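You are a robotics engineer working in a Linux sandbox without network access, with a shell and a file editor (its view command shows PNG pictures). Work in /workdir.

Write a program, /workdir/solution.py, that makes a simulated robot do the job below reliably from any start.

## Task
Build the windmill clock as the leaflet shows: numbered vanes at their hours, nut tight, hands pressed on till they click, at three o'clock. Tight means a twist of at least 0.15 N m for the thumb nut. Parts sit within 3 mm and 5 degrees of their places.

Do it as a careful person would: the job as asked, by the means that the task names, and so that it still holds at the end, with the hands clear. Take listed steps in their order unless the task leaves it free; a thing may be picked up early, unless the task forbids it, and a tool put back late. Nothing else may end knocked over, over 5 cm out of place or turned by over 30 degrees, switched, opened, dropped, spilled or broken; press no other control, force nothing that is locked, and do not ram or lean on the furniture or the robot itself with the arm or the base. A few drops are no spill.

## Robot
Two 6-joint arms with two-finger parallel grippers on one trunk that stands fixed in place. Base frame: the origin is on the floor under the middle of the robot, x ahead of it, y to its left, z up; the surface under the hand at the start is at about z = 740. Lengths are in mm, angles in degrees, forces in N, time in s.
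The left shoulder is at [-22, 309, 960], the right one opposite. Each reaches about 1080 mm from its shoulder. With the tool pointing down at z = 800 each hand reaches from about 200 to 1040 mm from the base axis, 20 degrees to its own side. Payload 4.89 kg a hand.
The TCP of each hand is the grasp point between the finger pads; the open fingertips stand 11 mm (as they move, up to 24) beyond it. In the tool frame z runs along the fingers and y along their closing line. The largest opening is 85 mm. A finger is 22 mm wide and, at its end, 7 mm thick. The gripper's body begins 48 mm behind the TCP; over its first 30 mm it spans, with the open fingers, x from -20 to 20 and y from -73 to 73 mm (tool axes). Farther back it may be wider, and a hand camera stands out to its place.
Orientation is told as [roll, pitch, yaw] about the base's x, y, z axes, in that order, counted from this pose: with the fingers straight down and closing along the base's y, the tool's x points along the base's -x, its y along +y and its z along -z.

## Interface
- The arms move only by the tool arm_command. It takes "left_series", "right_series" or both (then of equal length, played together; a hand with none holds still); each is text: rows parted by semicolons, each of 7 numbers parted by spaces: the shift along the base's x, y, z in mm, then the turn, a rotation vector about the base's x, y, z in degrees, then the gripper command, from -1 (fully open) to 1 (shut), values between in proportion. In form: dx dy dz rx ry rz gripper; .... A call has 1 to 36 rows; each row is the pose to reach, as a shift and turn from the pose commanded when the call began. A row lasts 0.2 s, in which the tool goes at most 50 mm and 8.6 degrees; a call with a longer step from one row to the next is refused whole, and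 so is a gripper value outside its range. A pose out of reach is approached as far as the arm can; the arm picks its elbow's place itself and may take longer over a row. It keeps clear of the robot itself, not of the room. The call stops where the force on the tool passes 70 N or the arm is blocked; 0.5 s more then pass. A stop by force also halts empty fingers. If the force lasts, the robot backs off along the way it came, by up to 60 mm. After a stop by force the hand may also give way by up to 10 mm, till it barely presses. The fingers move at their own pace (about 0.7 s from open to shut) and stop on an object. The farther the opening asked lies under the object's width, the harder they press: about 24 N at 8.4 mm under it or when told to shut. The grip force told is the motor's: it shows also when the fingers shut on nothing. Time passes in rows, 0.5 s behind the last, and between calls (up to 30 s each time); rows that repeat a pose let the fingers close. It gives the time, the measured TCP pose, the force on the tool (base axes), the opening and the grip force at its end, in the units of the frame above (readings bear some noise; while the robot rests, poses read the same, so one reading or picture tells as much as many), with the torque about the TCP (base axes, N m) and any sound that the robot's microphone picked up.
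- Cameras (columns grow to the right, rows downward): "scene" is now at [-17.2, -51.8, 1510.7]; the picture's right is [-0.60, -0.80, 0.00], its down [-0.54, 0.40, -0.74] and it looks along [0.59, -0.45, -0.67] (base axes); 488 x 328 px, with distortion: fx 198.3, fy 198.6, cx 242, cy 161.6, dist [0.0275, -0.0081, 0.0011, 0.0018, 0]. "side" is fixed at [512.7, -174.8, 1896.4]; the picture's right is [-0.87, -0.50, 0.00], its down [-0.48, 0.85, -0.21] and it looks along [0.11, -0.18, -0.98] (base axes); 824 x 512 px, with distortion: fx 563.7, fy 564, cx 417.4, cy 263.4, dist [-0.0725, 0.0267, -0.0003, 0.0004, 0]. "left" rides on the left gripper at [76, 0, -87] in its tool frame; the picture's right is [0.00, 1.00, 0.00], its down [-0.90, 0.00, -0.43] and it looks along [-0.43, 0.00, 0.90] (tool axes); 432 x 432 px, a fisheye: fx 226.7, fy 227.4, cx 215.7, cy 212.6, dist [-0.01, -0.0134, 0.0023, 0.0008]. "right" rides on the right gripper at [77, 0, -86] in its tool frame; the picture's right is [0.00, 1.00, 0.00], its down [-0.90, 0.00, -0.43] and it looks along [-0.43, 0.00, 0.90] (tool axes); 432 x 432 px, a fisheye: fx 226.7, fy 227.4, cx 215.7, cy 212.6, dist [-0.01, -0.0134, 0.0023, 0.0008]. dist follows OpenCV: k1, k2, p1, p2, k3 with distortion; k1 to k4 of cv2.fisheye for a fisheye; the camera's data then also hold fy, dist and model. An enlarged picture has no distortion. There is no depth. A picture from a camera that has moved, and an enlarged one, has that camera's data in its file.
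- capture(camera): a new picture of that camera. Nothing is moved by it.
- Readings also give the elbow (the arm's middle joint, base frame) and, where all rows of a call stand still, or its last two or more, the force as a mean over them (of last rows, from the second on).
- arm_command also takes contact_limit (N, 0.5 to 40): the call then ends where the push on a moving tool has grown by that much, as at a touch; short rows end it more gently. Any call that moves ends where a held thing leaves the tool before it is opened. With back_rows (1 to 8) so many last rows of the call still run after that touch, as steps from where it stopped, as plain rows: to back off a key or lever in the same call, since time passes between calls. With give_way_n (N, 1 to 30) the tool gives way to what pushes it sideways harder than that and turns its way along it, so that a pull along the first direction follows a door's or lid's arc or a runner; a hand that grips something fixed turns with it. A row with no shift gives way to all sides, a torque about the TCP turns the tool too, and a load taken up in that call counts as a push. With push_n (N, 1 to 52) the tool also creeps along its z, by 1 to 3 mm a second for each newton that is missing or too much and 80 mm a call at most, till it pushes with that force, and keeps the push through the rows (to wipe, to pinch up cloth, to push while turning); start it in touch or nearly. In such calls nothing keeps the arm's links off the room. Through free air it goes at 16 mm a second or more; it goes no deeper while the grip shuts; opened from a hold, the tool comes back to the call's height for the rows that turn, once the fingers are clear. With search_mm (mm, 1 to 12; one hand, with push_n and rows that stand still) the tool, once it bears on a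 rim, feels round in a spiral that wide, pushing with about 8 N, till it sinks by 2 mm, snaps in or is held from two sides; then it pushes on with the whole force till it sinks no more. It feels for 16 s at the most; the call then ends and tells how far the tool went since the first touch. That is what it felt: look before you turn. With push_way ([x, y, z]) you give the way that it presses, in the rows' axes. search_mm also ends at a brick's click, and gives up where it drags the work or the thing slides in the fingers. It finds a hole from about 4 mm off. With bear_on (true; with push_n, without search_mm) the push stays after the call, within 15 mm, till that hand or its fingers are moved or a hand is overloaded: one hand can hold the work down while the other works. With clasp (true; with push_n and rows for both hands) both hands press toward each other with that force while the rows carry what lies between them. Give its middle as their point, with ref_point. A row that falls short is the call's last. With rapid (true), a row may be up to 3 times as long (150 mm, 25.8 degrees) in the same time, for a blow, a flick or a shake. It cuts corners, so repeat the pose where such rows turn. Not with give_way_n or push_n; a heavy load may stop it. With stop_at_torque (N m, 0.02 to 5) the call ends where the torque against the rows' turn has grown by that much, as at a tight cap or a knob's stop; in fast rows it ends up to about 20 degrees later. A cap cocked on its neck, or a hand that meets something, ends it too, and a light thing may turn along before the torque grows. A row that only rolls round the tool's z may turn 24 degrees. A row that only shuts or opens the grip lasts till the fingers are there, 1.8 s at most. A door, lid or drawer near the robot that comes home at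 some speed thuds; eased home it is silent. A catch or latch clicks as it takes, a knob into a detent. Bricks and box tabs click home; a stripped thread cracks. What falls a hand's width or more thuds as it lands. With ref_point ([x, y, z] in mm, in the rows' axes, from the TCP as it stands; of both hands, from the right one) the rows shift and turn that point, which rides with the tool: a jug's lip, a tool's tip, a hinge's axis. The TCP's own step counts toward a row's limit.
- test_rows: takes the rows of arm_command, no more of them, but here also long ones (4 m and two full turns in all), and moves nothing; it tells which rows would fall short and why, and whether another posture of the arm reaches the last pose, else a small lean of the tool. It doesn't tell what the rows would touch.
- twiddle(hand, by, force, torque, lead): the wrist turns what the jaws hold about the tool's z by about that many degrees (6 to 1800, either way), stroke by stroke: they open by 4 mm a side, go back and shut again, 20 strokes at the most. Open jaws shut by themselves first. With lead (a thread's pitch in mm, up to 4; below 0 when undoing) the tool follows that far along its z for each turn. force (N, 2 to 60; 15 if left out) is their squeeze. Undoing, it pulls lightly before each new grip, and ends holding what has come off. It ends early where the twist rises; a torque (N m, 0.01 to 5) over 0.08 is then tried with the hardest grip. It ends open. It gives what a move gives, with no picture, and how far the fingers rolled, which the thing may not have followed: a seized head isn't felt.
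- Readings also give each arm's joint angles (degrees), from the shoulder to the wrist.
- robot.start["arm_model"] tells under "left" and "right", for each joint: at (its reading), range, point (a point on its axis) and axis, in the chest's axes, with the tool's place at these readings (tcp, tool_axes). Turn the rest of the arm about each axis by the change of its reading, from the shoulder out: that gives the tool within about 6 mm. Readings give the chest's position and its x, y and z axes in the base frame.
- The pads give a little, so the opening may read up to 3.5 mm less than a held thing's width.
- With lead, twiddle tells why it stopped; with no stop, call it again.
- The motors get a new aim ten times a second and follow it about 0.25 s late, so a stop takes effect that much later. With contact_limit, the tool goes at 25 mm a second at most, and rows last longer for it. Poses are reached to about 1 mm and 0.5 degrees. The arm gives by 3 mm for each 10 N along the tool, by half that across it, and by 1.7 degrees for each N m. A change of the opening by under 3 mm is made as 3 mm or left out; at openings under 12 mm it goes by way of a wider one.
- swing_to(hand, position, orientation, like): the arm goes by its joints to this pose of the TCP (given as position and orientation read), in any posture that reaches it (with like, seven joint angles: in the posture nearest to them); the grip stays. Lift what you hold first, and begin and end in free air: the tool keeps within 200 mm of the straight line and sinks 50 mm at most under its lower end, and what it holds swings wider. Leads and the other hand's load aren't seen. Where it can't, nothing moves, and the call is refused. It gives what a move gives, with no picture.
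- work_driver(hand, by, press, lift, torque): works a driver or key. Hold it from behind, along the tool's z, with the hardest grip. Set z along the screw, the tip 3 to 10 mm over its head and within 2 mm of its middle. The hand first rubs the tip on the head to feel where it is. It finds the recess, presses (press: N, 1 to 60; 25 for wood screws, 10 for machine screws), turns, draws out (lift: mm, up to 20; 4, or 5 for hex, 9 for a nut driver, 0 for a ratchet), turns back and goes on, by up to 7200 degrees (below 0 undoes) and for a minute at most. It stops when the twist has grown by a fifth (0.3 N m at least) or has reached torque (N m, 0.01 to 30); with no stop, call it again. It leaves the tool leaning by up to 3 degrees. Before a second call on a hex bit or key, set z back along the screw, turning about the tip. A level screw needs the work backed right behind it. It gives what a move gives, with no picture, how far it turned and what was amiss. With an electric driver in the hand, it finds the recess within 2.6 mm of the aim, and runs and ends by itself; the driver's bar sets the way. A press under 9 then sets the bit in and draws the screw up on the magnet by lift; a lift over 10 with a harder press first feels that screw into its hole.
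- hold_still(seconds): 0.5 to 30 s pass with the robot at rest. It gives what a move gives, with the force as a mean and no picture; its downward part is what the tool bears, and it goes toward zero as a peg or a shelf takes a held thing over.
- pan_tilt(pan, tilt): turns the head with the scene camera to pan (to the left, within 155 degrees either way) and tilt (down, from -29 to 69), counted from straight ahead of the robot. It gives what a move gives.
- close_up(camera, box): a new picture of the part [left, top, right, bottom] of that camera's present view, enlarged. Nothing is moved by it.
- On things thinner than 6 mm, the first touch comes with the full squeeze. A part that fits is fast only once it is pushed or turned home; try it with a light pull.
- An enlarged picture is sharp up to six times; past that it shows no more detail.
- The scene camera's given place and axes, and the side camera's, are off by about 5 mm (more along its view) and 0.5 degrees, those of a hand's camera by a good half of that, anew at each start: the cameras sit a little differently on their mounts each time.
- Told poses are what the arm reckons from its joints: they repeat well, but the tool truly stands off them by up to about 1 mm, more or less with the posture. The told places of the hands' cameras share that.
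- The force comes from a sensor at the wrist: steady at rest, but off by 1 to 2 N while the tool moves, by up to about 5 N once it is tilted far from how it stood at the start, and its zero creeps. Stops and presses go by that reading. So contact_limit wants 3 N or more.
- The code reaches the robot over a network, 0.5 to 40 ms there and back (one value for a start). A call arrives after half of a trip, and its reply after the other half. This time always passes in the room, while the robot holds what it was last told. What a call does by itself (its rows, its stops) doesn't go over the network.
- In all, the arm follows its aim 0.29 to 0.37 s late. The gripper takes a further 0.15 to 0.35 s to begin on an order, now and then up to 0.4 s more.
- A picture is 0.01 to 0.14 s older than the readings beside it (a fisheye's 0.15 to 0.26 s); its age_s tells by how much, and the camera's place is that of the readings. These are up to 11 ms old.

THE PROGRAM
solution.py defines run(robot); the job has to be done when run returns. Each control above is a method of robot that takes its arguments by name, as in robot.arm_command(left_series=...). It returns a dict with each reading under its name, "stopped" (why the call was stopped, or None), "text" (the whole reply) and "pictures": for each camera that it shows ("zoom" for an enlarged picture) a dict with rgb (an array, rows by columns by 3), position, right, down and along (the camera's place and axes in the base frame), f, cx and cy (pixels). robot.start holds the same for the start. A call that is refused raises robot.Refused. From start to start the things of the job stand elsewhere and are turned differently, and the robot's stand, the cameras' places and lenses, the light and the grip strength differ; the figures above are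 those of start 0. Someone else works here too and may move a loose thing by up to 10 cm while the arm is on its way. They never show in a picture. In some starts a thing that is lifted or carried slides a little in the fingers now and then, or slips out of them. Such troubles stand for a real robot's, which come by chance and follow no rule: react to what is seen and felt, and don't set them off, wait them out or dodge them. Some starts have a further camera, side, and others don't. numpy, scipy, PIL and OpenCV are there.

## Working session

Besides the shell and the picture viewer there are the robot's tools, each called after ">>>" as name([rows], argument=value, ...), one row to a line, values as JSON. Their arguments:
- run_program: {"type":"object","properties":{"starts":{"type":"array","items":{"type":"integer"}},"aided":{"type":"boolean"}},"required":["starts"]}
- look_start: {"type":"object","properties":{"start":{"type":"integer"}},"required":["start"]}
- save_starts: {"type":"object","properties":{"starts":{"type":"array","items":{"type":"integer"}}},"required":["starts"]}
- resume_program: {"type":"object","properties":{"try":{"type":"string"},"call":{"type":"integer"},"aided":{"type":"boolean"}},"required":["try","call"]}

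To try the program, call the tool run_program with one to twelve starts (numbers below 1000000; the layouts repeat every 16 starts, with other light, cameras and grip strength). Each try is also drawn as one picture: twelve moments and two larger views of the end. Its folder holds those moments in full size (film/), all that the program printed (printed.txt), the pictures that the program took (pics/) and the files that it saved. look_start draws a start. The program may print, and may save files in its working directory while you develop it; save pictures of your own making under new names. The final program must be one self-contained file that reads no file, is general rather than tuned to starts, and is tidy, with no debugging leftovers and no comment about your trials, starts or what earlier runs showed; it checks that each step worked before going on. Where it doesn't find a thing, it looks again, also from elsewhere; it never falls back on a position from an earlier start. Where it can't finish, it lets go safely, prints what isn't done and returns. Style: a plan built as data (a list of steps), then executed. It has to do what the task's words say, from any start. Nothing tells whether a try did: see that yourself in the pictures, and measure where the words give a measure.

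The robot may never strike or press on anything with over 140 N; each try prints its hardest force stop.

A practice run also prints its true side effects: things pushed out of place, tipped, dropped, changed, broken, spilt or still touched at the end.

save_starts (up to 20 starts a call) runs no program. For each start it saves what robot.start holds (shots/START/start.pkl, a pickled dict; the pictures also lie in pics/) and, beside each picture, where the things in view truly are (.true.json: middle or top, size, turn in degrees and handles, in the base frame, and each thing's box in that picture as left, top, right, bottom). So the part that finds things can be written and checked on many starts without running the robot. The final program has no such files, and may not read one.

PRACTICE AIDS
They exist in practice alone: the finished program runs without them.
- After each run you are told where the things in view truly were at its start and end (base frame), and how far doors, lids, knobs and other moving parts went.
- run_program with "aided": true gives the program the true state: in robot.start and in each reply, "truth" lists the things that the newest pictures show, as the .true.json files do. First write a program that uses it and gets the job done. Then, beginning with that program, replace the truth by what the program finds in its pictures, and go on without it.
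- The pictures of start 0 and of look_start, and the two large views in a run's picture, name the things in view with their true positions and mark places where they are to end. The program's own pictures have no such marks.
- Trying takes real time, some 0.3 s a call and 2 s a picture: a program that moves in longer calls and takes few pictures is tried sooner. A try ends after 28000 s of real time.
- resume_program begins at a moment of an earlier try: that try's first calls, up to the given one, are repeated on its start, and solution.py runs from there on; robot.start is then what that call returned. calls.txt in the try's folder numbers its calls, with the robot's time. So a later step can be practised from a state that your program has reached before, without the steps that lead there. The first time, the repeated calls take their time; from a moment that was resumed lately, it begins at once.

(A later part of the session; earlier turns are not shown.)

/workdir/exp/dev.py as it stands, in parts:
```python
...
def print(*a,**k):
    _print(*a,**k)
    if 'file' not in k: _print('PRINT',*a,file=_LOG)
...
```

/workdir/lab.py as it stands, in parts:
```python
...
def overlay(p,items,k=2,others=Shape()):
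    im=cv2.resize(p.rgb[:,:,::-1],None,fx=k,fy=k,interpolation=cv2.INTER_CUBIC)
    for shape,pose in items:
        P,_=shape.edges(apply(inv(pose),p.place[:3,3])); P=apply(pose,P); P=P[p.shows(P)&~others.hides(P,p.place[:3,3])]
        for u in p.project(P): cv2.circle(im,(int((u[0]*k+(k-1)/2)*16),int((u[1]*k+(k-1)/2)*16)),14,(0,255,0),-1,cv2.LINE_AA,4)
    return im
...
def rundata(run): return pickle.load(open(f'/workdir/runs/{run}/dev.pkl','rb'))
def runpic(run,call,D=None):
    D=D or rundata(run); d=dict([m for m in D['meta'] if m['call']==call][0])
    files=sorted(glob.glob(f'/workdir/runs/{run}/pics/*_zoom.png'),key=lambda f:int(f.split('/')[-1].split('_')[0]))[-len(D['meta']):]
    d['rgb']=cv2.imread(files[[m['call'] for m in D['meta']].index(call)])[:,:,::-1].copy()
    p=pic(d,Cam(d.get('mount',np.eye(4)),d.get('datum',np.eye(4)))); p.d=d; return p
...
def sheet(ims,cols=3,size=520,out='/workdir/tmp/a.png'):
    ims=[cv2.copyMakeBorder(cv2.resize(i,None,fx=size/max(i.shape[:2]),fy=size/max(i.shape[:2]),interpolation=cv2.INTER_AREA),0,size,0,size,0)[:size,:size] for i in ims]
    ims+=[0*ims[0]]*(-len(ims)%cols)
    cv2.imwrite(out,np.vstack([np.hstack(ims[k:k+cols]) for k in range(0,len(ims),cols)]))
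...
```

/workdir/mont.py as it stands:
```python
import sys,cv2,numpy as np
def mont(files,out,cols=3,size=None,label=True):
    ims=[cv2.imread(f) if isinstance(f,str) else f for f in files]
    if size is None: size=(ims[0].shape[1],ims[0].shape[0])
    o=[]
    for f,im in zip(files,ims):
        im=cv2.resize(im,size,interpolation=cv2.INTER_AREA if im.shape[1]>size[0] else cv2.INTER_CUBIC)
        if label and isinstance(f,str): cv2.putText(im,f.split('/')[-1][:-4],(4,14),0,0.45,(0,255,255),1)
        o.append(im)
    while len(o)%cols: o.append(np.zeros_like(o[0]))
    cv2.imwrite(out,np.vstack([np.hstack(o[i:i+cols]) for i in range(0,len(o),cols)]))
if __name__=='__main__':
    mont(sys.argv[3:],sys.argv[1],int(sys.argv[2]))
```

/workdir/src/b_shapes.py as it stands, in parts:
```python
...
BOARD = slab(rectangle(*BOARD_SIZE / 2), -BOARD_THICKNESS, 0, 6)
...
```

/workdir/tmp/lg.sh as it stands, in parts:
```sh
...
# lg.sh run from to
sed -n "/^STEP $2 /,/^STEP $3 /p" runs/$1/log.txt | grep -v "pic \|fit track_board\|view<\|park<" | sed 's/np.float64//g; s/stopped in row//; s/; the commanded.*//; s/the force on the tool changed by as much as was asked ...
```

View /workdir/tmp/a.png

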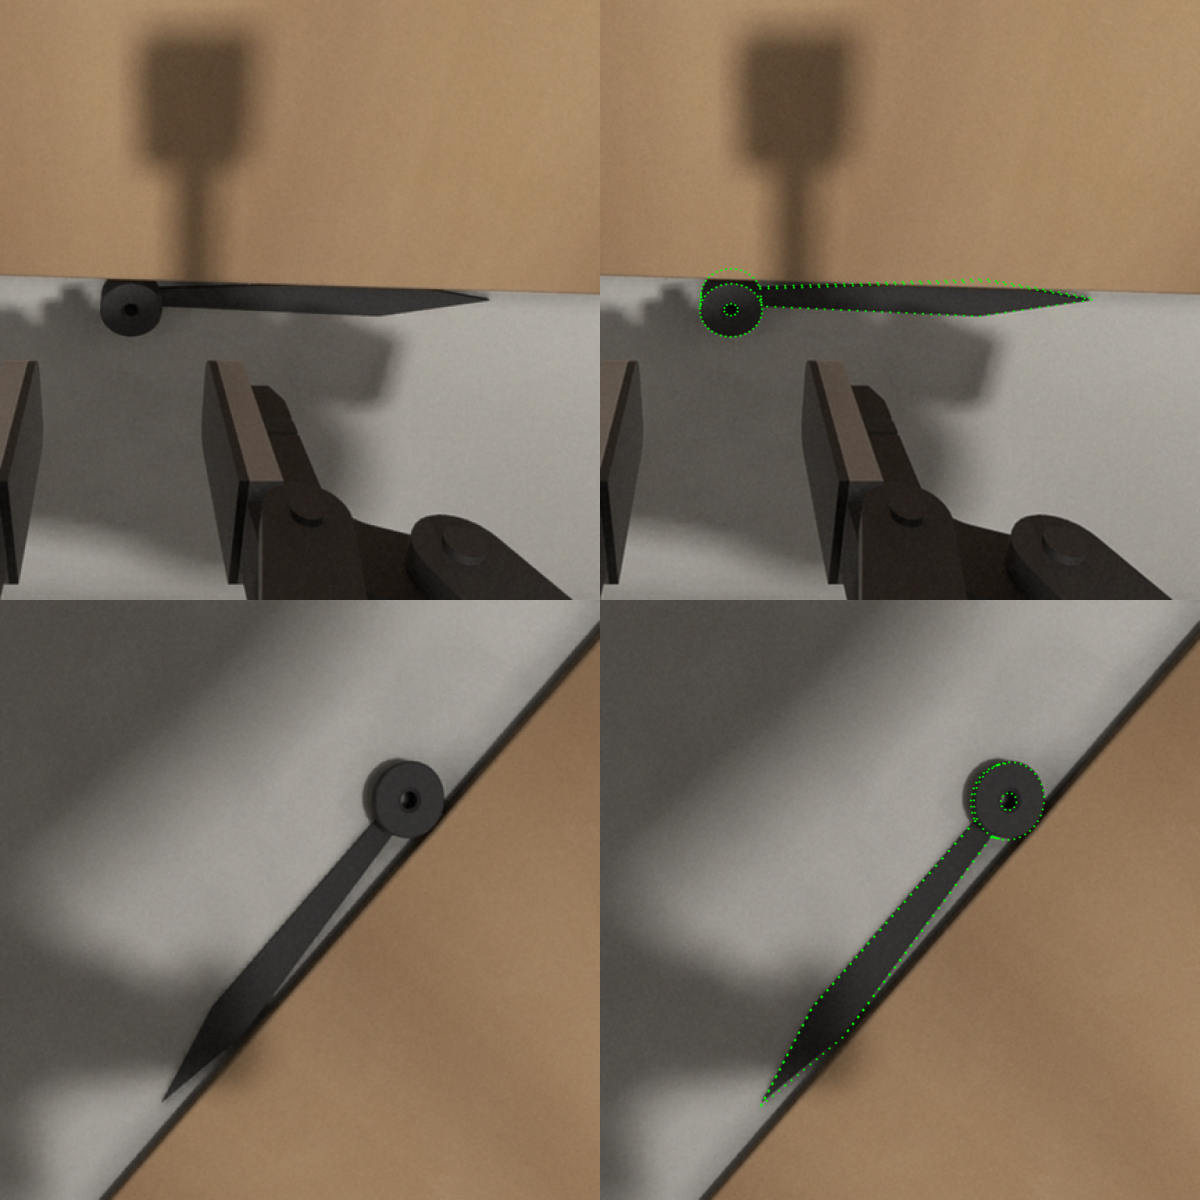

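```bash
cd /workdir; grep -n "track_board\|== survey\|^STEP 1 \|^STEP 2 \|== calibrate\|slide_frame" runs/055_start326/log.txt | sed 's/np.float64//g' | cut -c1-150 | head -50; cat > tmp/x.py <<'EOF'
from lab import *
run='055_start326'; D=rundata(run)
ms=[m for m in D['meta'] if m['tag'].startswith('survey')]
print([(m['call'],m['cam']) for m in ms])
last=[m for m in D['meta'] if 'board' in m][-1]['board']
ims=[]
for m in ms[-4:]:
    p=runpic(run,m['call'],D); ims.append(overlay(p,[(BOARD,last)],2))
p=runpic(run,453,D); ims.append(overlay(p,[(BOARD,last)],2))
sheet(ims,3,500)
EOF
python3 < tmp/x.py
```

```text
20:  == calibrate ('[834.3 -15.4 749.0 | yaw 0.1 lean 0.0]', '(-0.3 -0.2 4.1 -0.0 -0.2 0.0)', 'right', 'datum -0.4') cpu 3.1
26:     fit track_board 834 0.30 [820.5 -14.5 749.0 | yaw 0.2 lean 0.0] (-0.3 5.0 -0.0 0.0 0.0 0.6)
27:     fit track_board 834 0.12 [823.8 -39.1 749.0 | yaw -1.7 lean 0.0] (3.2 0.4 0.0 -0.0 -0.0 -1.3)
28:     fit track_board 834 0.14 [830.8 -12.4 749.0 | yaw -2.6 lean 0.0] (9.9 -12.9 0.0 -0.0 -0.0 -2.2)
29:     fit track_board 834 0.11 [828.5 -58.1 749.0 | yaw -2.4 lean 0.0] (8.0 1.4 0.0 0.0 -0.0 -2.1)
30:     fit track_board 834 0.10 [833.1 18.2 749.0 | yaw -3.2 lean 0.0] (12.1 -2.3 0.0 -0.0 -0.0 -2.8)
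31:  == survey ((0, -330, 0), [('plain', '[748.6 -362.0 749.0 | yaw 0.1 lean 0.0]', (0.95)), ('VI', '[748.4 -296.0 749.0 | yaw -179.9 lean 0.0]', (0.9
48:  == calibrate ('[835.0 -15.2 749.0 | yaw -0.3 lean 0.0]', '(0.3 0.5 -7.9 0.2 0.1 0.3)', 'left', 'datum -0.4') cpu 3.4
54:     fit track_board 834 0.27 [826.8 -15.7 749.0 | yaw -0.2 lean 0.0] (6.1 3.8 -0.0 -0.0 0.0 0.1)
55:     fit track_board 834 0.08 [826.7 -39.7 749.0 | yaw 0.1 lean 0.0] (6.1 -0.2 -0.0 -0.0 0.0 0.5)
56:     fit track_board 834 0.09 [826.7 -7.4 749.0 | yaw 0.4 lean 0.0] (5.8 -8.0 -0.0 -0.0 0.0 0.8)
57:     fit track_board 834 0.09 [826.7 -55.8 749.0 | yaw 0.0 lean 0.0] (6.2 3.7 -0.0 -0.0 0.0 0.4)
58:     fit track_board 834 0.08 [826.0 19.8 749.0 | yaw 0.3 lean 0.0] (5.0 -0.7 -0.0 -0.0 0.0 0.6)
59:  == survey ((0, 330, 0), [('IX', '[750.5 331.6 749.0 | yaw -0.2 lean 0.0]', (0.96)), ('plain', '[748.6 -362.0 749.0 | yaw 0.1 lean 0.0]', (0.95)),
60:STEP 1 draw frame near call 54
62:#55 t95/177 arm_ l slide_frame<draw_frame_near  (725.6 -14.6 814.7) (0.2 0.0 -90.3) w 34.1 F (0.0 -0.5 0.3) Mz 0.0  
63:#56 t98/179 arm_ l slide_frame<draw_frame_near {'contact_limit': 7} (725.5 -14.6 779.7) (0.2 0.0 -90.3) w 34.1 F (0.1 0.1 0.6) Mz 0.01  
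64:#57 t99/181 arm_ l set_opening<slide_frame  (725.4 -14.6 779.7) (0.1 0.0 -90.3) w 16.4 F (0.0 -0.2 0.6) Mz -0.01  
65:#58 t102/187 arm_ l slide_frame<draw_frame_near {'contact_limit': 20} (697.2 -13.7 779.7) (0.1 0.0 -90.3) w 16.4 F (-1.2 0.2 2.4) Mz -0.04  
66:#59 t103/189 arm_ l set_opening<slide_frame  (697.2 -13.7 779.7) (0.1 0.0 -90.3) w 34.1 F (-0.2 -0.3 0.2) Mz 0.0  
67:#60 t104/190 arm_ l slide_frame<draw_frame_near  (696.9 -13.7 814.5) (0.1 0.0 -90.3) w 34.1 F (-0.1 -0.4 -0.7) Mz -0.03  
69:#63 pic left find_wheel<slide_frame
71:STEP 2 set vane (III at 3) call 63
144:     fit track_board 834 0.22 [825.8 -14.7 749.0 | yaw -0.9 lean 0.0] (5.1 4.8 -0.0 -0.0 0.0 -0.5)
145:     fit track_board 834 0.14 [827.4 -41.4 749.0 | yaw -2.2 lean 0.0] (6.8 -1.9 0.0 -0.0 -0.0 -1.8)
146:     fit track_board 834 0.11 [826.1 2.6 749.0 | yaw -1.0 lean 0.0] (5.2 2.1 -0.0 0.0 0.0 -0.6)
147:     fit track_board 834 0.14 [826.7 -60.5 749.0 | yaw -2.2 lean 0.0] (6.3 -1.0 0.0 0.0 -0.0 -1.8)
148:     fit track_board 834 0.11 [826.4 19.8 749.0 | yaw -1.0 lean 0.0] (5.4 -0.7 -0.0 0.0 0.0 -0.6)
149:  == survey (((-23.895921567260086), (-200.31268095995017), 0), [('IX', '[750.5 331.6 749.0 | yaw -0.2 lean 0.0]', (0.96)), ('VI', '[744.2 -278.8 
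[(25, 'right'), (26, 'right'), (27, 'right'), (28, 'right'), (51, 'left'), (52, 'left'), (53, 'left'), (54, 'left'), (99, 'right'), (100, 'right'), (101, 'right'), (102, 'right')]
```

View /workdir/tmp/a.png

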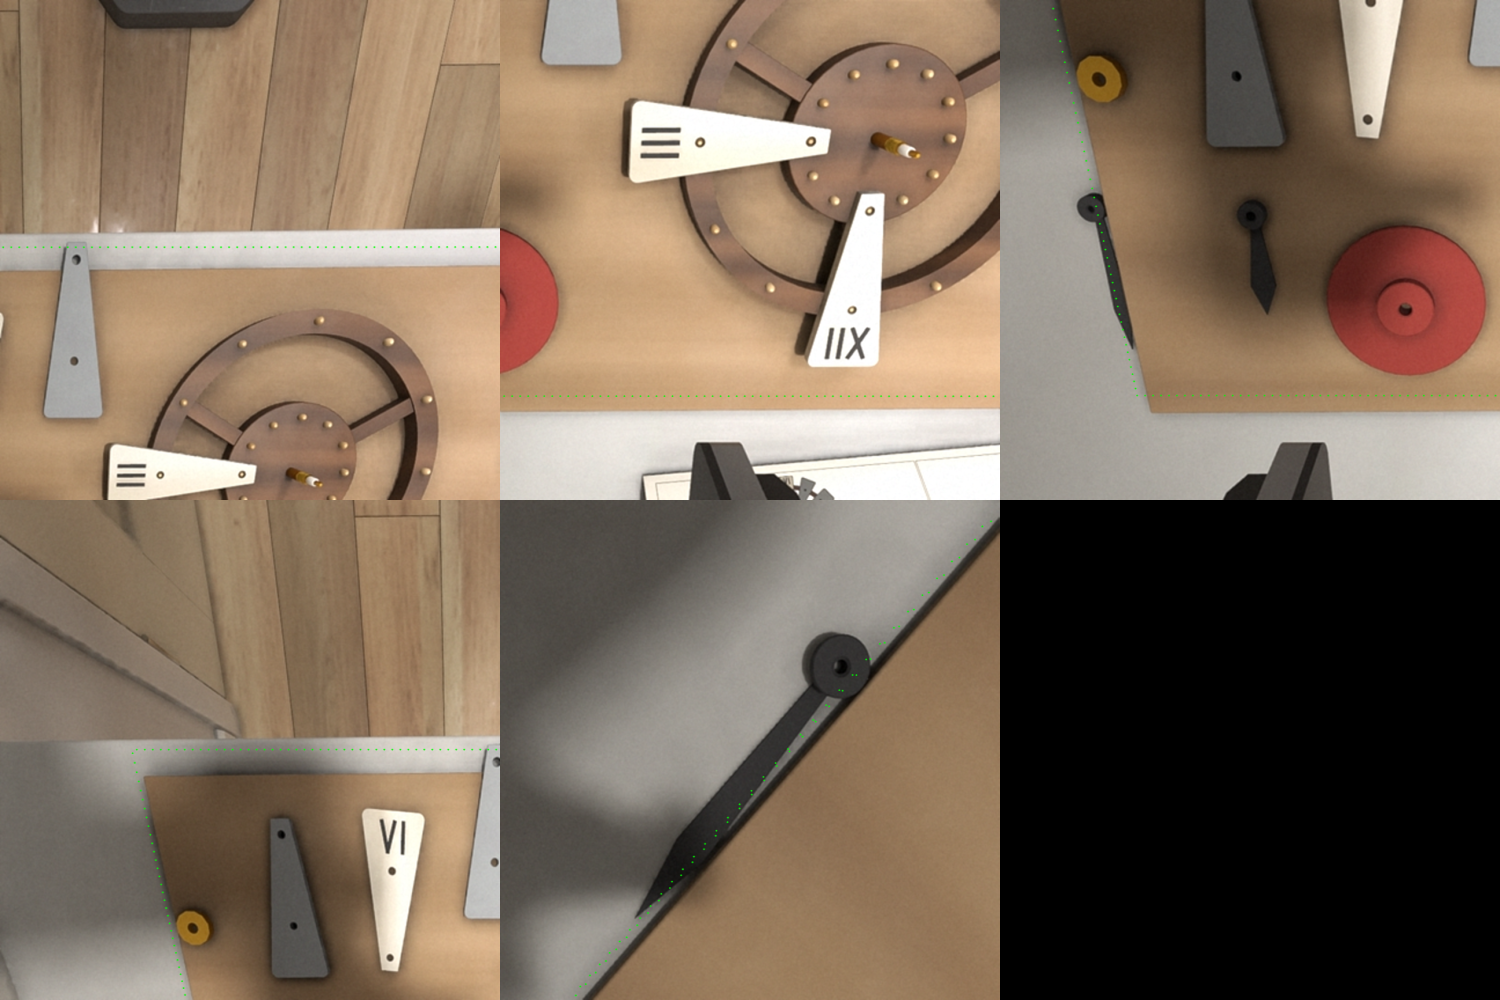

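```bash
cd /workdir && wc -l src/*.py && cat src/a_head.py src/b_shapes.py
```

```text
  102 src/a_head.py
  284 src/b_shapes.py
  229 src/c_vision.py
  156 src/d_arm.py
  374 src/e_scene.py
  254 src/f_planner.py
  438 src/g_job.py
 1837 total
"""Builds the windmill clock: vanes, hub cover, thumb nut, hour hand and minute hand.

Parts are found by fitting their edges in the hand cameras' pictures. Each is picked up, measured
again in the fingers, set on its place under a force limit and checked before the next step begins.
Lengths are in mm and angles in degrees; a pose is a 4 x 4 matrix in the robot's base frame.
"""
import functools
import itertools
from collections import Counter, namedtuple

import cv2
import numpy as np
from scipy.spatial import ConvexHull, KDTree
from scipy.spatial.transform import Rotation

# What to do, in the leaflet's order: a method of Job, the kind of part and the hour at which it points.
Step = namedtuple("Step", "action kind hour", defaults=(None, None))
PLAN = [
    Step("look_round"),
    Step("draw_frame_near"),
    Step("set_vane", "III", 3),
    Step("set_vane", "VI", 6),
    Step("set_vane", "IX", 9),
    *(Step("set_vane", "plain", hour) for hour in (1, 2, 4, 5, 7, 8, 10, 11)),
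    Step("check_parts"),
    Step("set_cover", "cover", 12),
    Step("start_nut", "nut", 12),
    Step("check_parts"),
    Step("tighten_nut", "nut", 12),
    Step("press_hand", "hour hand", 3),
    Step("press_hand", "minute hand", 12),
    Step("put_frame_back"),
    Step("check_parts"),
]

TABLE = 740.0          # rough height of the table top
BOARD_THICKNESS = 9.0
FULL_OPENING = 85.0


class Trouble(Exception):
    """A step did not go as planned; it may be tried again."""


SETBACKS = (Trouble, ValueError, LookupError, ArithmeticError)     # a fit to a poor picture may fail, too


# ---------------------------------------------------------------- poses

def rigid(rotation=np.eye(3), place=(0, 0, 0)):
    pose = np.eye(4)
    pose[:3, :3], pose[:3, 3] = rotation, place
    return pose


def turn(x=0.0, y=0.0, z=0.0):
    """The pose that turns by this rotation vector."""
    return rigid(Rotation.from_rotvec([x, y, z], degrees=True).as_matrix())


def shift(x=0.0, y=0.0, z=0.0):
    return rigid(place=(x, y, z))


def level(x, y, z, yaw=0.0):
    return shift(x, y, z) @ turn(z=yaw)


def nudged(pose, change):
    """The pose shifted by change[:3] and turned about its own origin by change[3:], base axes."""
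    return rigid(turn(*change[3:])[:3, :3] @ pose[:3, :3], pose[:3, 3] + change[:3])


def difference(pose, start):
    """The change that nudges start to pose."""
    spin = Rotation.from_matrix(pose[:3, :3] @ start[:3, :3].T).as_rotvec(degrees=True)
    return np.r_[pose[:3, 3] - start[:3, 3], spin]


def apply(pose, points):
    return np.asarray(points, float) @ pose[:3, :3].T + pose[:3, 3]


def lean(pose):
    """How far the pose's z axis is from the vertical, up or down."""
    return np.degrees(np.arccos(np.clip(abs(pose[..., 2, 2]), 0, 1)))


def heading(pose):
    return np.degrees(np.arctan2(pose[1, 0], pose[0, 0]))


def wrapped(angle, period=360.0):
    return (angle + period / 2) % period - period / 2


def unit(vectors):
    return vectors / np.maximum(norm(vectors, axis=-1, keepdims=True), 1e-9)


inv, norm = np.linalg.inv, np.linalg.norm
DOWN = turn(y=180)     # the tool with its fingers straight down, closing along the base's y


# ---------------------------------------------------------------- shapes

class Shape:
    """A thing as points along its edges, round shafts (foot, head, radius) and convex lumps."""

    def __init__(self, points=(), tangents=(), shafts=(), lumps=()):
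        self.points, self.tangents = np.reshape(points, (-1, 3)), np.reshape(tangents, (-1, 3))
        self.shafts, self.lumps = list(shafts), list(lumps)

    def __add__(self, other):
        return Shape(np.vstack([self.points, other.points]),
                     np.vstack([self.tangents, other.tangents]),
                     self.shafts + other.shafts, self.lumps + other.lumps)

    def at(self, pose):
        shafts = [(apply(pose, foot), apply(pose, head), r) for foot, head, r in self.shafts]
        back = inv(pose)
        return Shape(apply(pose, self.points), self.tangents @ pose[:3, :3].T, shafts,
                     [planes @ back for planes in self.lumps])

    def clearance(self, points):
        """About how near the points come to the lumps; below zero if one is inside."""
        return min((points @ planes[:, :3].T + planes[:, 3]).max(1).min(initial=np.inf)
                   for planes in self.lumps)

    def surface(self):
        """Points on its edges and all over its upper faces."""
        def inside(points):
            return np.any([(points @ planes[:, :3].T + planes[:, 3]).max(1) < 0 for planes in self.lumps], axis=0)

        x, y, z = self.points.T
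        grid = np.array(list(itertools.product(np.arange(x.min(), x.max(), 6), np.arange(y.min(), y.max(), 6),
                                               np.unique(z.round(1)))))
        return np.vstack([self.points, grid[inside(grid - (0, 0, 0.2)) & ~inside(grid + (0, 0, 0.2))]])

    def hides(self, points, eye):
        hidden = np.zeros(len(points), bool)
        for planes in self.lumps:
            outside = points @ planes[:, :3].T + planes[:, 3] + 0.15
            rate = (eye - points) @ planes[:, :3].T + 1e-9
            crossing = -outside / rate
            hidden |= (np.where(rate < 0, crossing, 0).max(1).clip(0)
                       < np.where(rate > 0, crossing, 1).min(1).clip(None, 1))
        return hidden

    def edges(self, eye):
        """The points and tangents of the edges and shaft outlines that face the eye."""
        points, tangents = [self.points], [self.tangents]
        for foot, head, radius in self.shafts:
            axis = unit(head - foot)
            toward = eye - foot - axis * np.dot(eye - foot, axis)
            sine = min(radius / max(norm(toward), 1e-6), 1)
            count = int(norm(head - foot) / 1.5)
            stem = foot + np.outer((np.arange(count) + 0.5) / count, head - foot)
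            for side in (-1, 1):
                aside = side * np.sqrt(1 - sine ** 2) * np.cross(axis, unit(toward))
                points.append(stem + radius * (sine * unit(toward) + aside))
                tangents.append(np.tile(axis, (count, 1)))
        points, tangents = np.vstack(points), np.vstack(tangents)
        seen = ~self.hides(points, eye)
        return points[seen], tangents[seen]


def joined(shapes):
    return sum(shapes, Shape())


def circle(radius, corners=96):
    angles = np.arange(corners) * 2 * np.pi / corners
    return radius * np.c_[np.cos(angles), np.sin(angles)]


def mirrored(half):
    """An outline from its half on one side of the x axis."""
    return np.array(half + [(x, -y) for x, y in half[::-1] if y])


def rectangle(x, y):
    return mirrored([(-x, y), (x, y)])


def rim(outline, z, step=2.5):
    loop = np.c_[np.vstack([outline, outline[:1]]), np.full(len(outline) + 1, z)]
    sides = np.diff(loop, axis=0)
    ends = np.cumsum(norm(sides, axis=1))
    count = max(10, round(ends[-1] / step))
    along = (np.arange(count) + 0.5) * ends[-1] / count
    side = np.searchsorted(ends, along)
    tangents = unit(sides[side])
    return Shape(loop[side + 1] - tangents * (ends[side] - along)[:, None], tangents)


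def lump(corners):
    return Shape(lumps=[np.unique(ConvexHull(corners).equations.round(6), axis=0)])


def block(outline, bottom, top):
    return lump([(x, y, z) for x, y in outline for z in (bottom, top)])


def slab(outline, bottom, top, step=2.5):
    return rim(outline, bottom, step) + rim(outline, top, step) + block(outline, bottom, top)


def shaft(radius, bottom, top):
    return (block(circle(radius, 24 if radius > 5 else 8), bottom, top)
            + Shape(shafts=[(np.array([0, 0, bottom]), np.array([0, 0, top]), radius)]))


def disc(radius, bottom, top, step=2.5):
    return shaft(radius, bottom, top) + rim(circle(radius), bottom, step) + rim(circle(radius), top, step)


def hole(radius, z, x=0.0):
    return rim(circle(radius) + (x, 0), z, 1.5)


def fingertip(width):
    """How far the fingertips stand beyond the TCP at this opening."""
    return np.interp(width, [0, 20, 30, 40, 50, 65, 85], [23.8, 24, 23.3, 22.2, 20.7, 17.5, 11])


@functools.lru_cache(None)
def gripper(width):
    """The fingers, their links and the body in the tool frame, with points on the outer corners."""
    half, tip = width / 2, fingertip(width)
    pad = [(half, tip), (half + 7, tip), (half + 14, tip - 20), (half + 14, tip - 38), (half, tip - 38)]
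    links = [(half + 6, tip - 32), (half + 20, tip - 32), (half + 31, -48), (12, -48)]
    shape = block(rectangle(20, 73), -78, -48) + rim(rectangle(20, 73), -48, 10)
    for side in (-1, 1):
        shape += lump([(x, side * y, z) for x in (-11, 11) for y, z in pad])
        shape += lump([(x, side * y, z) for x in (-19, 19) for y, z in links])
        shape += rim(rectangle(11, 3.5) + (0, side * (half + 3.5)), tip, 2)
    return shape


CAMERA_HOUSING = slab(rectangle(40, 25) + (60, 0), -115, -68, 10)
VANE = (slab(mirrored([(-59.9, 6.9), (54.1, 24), (56.2, 23.8), (58.1, 22.8), (59.4, 21.1), (59.8, 19)]), 0, 8.8)
        + hole(2.85, 8.8, -49) + hole(2.85, 8.8, 18))
COVER = disc(55.7, 0, 5.1, 4) + disc(19.9, 5.1, 15.2) + hole(4.35, 15.2)
NUT = slab(circle(13.5, 12), 0, 10, 1.4) + hole(4.3, 10)
HUB = shaft(9, 0, 8.5) + rim(circle(9), 0, 1.5) + rim(circle(9), 9.2, 1.5)
HOUR_HAND = HUB + hole(3.05, 8.5) + slab(mirrored([(0, 2.3), (51.9, 9), (74.2, 0)]), 0, 1.3)
MINUTE_HAND = HUB + hole(2, 8.5) + slab(mirrored([(0, 2.6), (75.6, 6.1), (108.2, 0)]), 0, 1.3)
SPINDLE_TOP = 75.0
RIM_RADIUS, DIAL_RADIUS = 117.8, 153.0        # of the wheel, and of the vanes' ends
THREAD_LENGTH, THREAD_PITCH = 7.7, 1.25       # the nut's way down the spindle, and for each turn
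BOARD_SIZE = np.array([350.0, 900.0])
BOARD = slab(rectangle(*BOARD_SIZE / 2), -BOARD_THICKNESS, 0, 6)


def clock_frame():
    """The wheel with its pins and spindle: origin on the board, x toward twelve o'clock."""
    inner, outer = circle(102.6, 24), circle(RIM_RADIUS, 24)
    shape = disc(53.5, 0, 20, 4) + shaft(4, 20, 55) + disc(2.85, 57, 67.5, 1) + shaft(1.75, 67.5, SPINDLE_TOP)
    shape += joined(rim(circle(radius), z, 5) for radius in (101.6, RIM_RADIUS) for z in (1, 20))
    shape += joined(block([inner[k], outer[k], outer[k - 1], inner[k - 1]], 1, 20) for k in range(24))
    shape += joined(slab(mirrored([(50, 6), (104, 6)]), 4, 17.5, 4).at(turn(z=a)) for a in (0, 120, 240))
    pin = shaft(2.4, 20, 24.6) + rim(circle(2.4), 20) + rim(circle(1.15), 28)
    return shape + joined(pin.at(turn(z=a) @ shift(r)) for a in range(0, 360, 30) for r in (43, 110))


FRAME = clock_frame()
NUMERALS = {  # strokes from bottom to top, as places along the line of writing
    "III": [(-6.5, -6.5), (0, 0), (6.5, 6.5)],
    "VI": [(-3.7, -9), (-3.7, 1.6), (8.3, 8.3)],
    "IX": [(-8.3, -8.3), (-1.6, 9), (9, -1.6)],
}


Grasp = namedtuple("Grasp", "cost tool width opening")
STYLES = ([(0, 1.5, 16, 0), (0, 1.5, 9, 6), (0, 3, 9, 12), (0, 4.5, 9, 24)]     # roll, gap, room, cost
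          + [(roll, 4, 12, 25 + abs(roll)) for roll in (-18, -12, -6, 6, 12, 18)])


@functools.lru_cache(None)
def tilted_tool(roll, pitch):
    return turn(x=roll) @ turn(y=pitch) @ DOWN


def grasps(foot, width, height, cost=0.0, touch=0.0, pitches=(*range(-30, 55, 6), -9, 9)):
    """Tool poses in a part's frame that grip two sides which rise from the foot, and meet them at x = touch.

    The tool may pitch about the closing line and roll across it. The higher fingertip stays by a gap
    over the foot, and the fingers come down with some room to spare.
    """
    found = []
    for pitch, (roll, gap, room, extra) in itertools.product(pitches, STYLES):
        sine = np.sin(np.radians(pitch))
        middle = gap + 11 * abs(sine)
        if middle - touch * sine < height - 3.4:
            tips = foot @ shift(z=middle - width / 2 * np.sin(np.radians(abs(roll)))) @ tilted_tool(roll, pitch)
            found.append(Grasp(cost + extra + 0.3 * abs(pitch), tips @ shift(z=-fingertip(width)),
                               round(width), round(width) + room))
    return found


def vane_grasps(x):
    """A vane tapers: the pads' corners hold it toward its wide end, or, less surely, their edges if steep."""
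    cost = 0.25 * abs(x - 15)
    return (grasps(level(x, 0, 0), 35.3 + 0.3 * x, 8.8, cost, 11)
            + grasps(level(x, 0, 0, 180), 35.3 + 0.3 * x, 8.8, cost, -11)
            + grasps(level(x, 0, 0, 180), 32.3 + 0.3 * x, 8.8, cost + 40, 11, (48, 54)))


def hub_grasps(yaw):
    """A hand is held by its hub; a finger may stand over its blade."""
    blade = 1.5 * bool(yaw % 180)
    return [grasp for x in (0, -4, 4, -7, 7)
            for grasp in grasps(turn(z=yaw) @ shift(x, 0, blade), 18, 9.3 - blade, 5 * blade + 2 * abs(x), -x)]


def nut_grasps(yaw):
    return [grasp for x in (0, -5, 5) for grasp in grasps(turn(z=yaw + 15) @ shift(x), 26, 10, 2 * abs(x), -x)]


class Model:
    """A kind of part.

    face is the height of its plainest outline and symmetry the turn after which it looks the same.
    seat is where it sits on the wheel when it points at twelve, hover the height at which it is lined up
    with the seat, and most_lean how far the tool may lean there. dark are points at which it is black.
    """

    def __init__(self, shape, face, symmetry, seat, hover, most_lean, grasps, dark=()):
        self.shape, self.face, self.symmetry, self.dark = shape, face, symmetry, dark
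        self.seat, self.rise, self.most_lean = seat, hover - seat[2, 3], most_lean
        self.grasps = list(itertools.chain(*grasps))
        self.costs, self.tools = np.array([g.cost for g in self.grasps]), np.array([g.tool for g in self.grasps])


def hand_model(shape, height):
    length = shape.points[:, 0].max()
    dark = np.vstack([hole(5.5, 0).points[::3], np.linspace((12, 0, 0), (0.85 * length, 0, 0), 12)])
    return Model(shape, 0.7, 360, shift(z=height), 82, 13, map(hub_grasps, YAWS), dark)


YAWS = range(0, 360, 30)
VANE_MODEL = Model(VANE, 8.8, 360, shift(92, 0, 20), 38, 19, map(vane_grasps, range(-39, 43, 9)))
MODELS = {
    **{name: VANE_MODEL for name in (*NUMERALS, "plain")},
    "cover": Model(COVER, 5.1, 30, shift(z=29.8), 82, 19, (grasps(level(0, 0, 5.1, yaw), 40, 10) for yaw in YAWS)),
    "nut": Model(NUT, 10, 30, shift(z=45), 82, 13, map(nut_grasps, YAWS)),
    "hour hand": hand_model(HOUR_HAND, 57.4),
    "minute hand": hand_model(MINUTE_HAND, 68),
}


class Part:
    """A part and its pose; score tells how well it was seen."""

    def __init__(self, kind, pose, score=1.0):
        self.kind, self.pose, self.score, self.model = kind, pose, score, MODELS[kind]

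    @property
    def points(self):
        return apply(self.pose, self.model.shape.points)

    @property
    def surface(self):
        return apply(self.pose, self.model.shape.surface)

    @property
    def middle(self):
        points = self.model.shape.points
        return apply(self.pose, (points.min(0) + points.max(0)) / 2)

    def touches(self, other):
        """Whether the outlines of two different things meet, seen from above."""
        return not self.is_at(other) and KDTree(other.points[:, :2]).query(self.points[:, :2])[0].min() < 2

    def is_at(self, other):
        """Whether the two can only be the same thing."""
        turned = abs(wrapped(heading(self.pose) - heading(other.pose), self.model.symmetry))
        if self.model is not other.model:
            return norm((self.pose - other.pose)[:3, 3]) < 6
        return norm((self.middle - other.middle)[:2]) < (30 if turned < 20 else 12)


def seat(kind, hour):
    return turn(z=-30 * hour) @ MODELS[kind].seat
```

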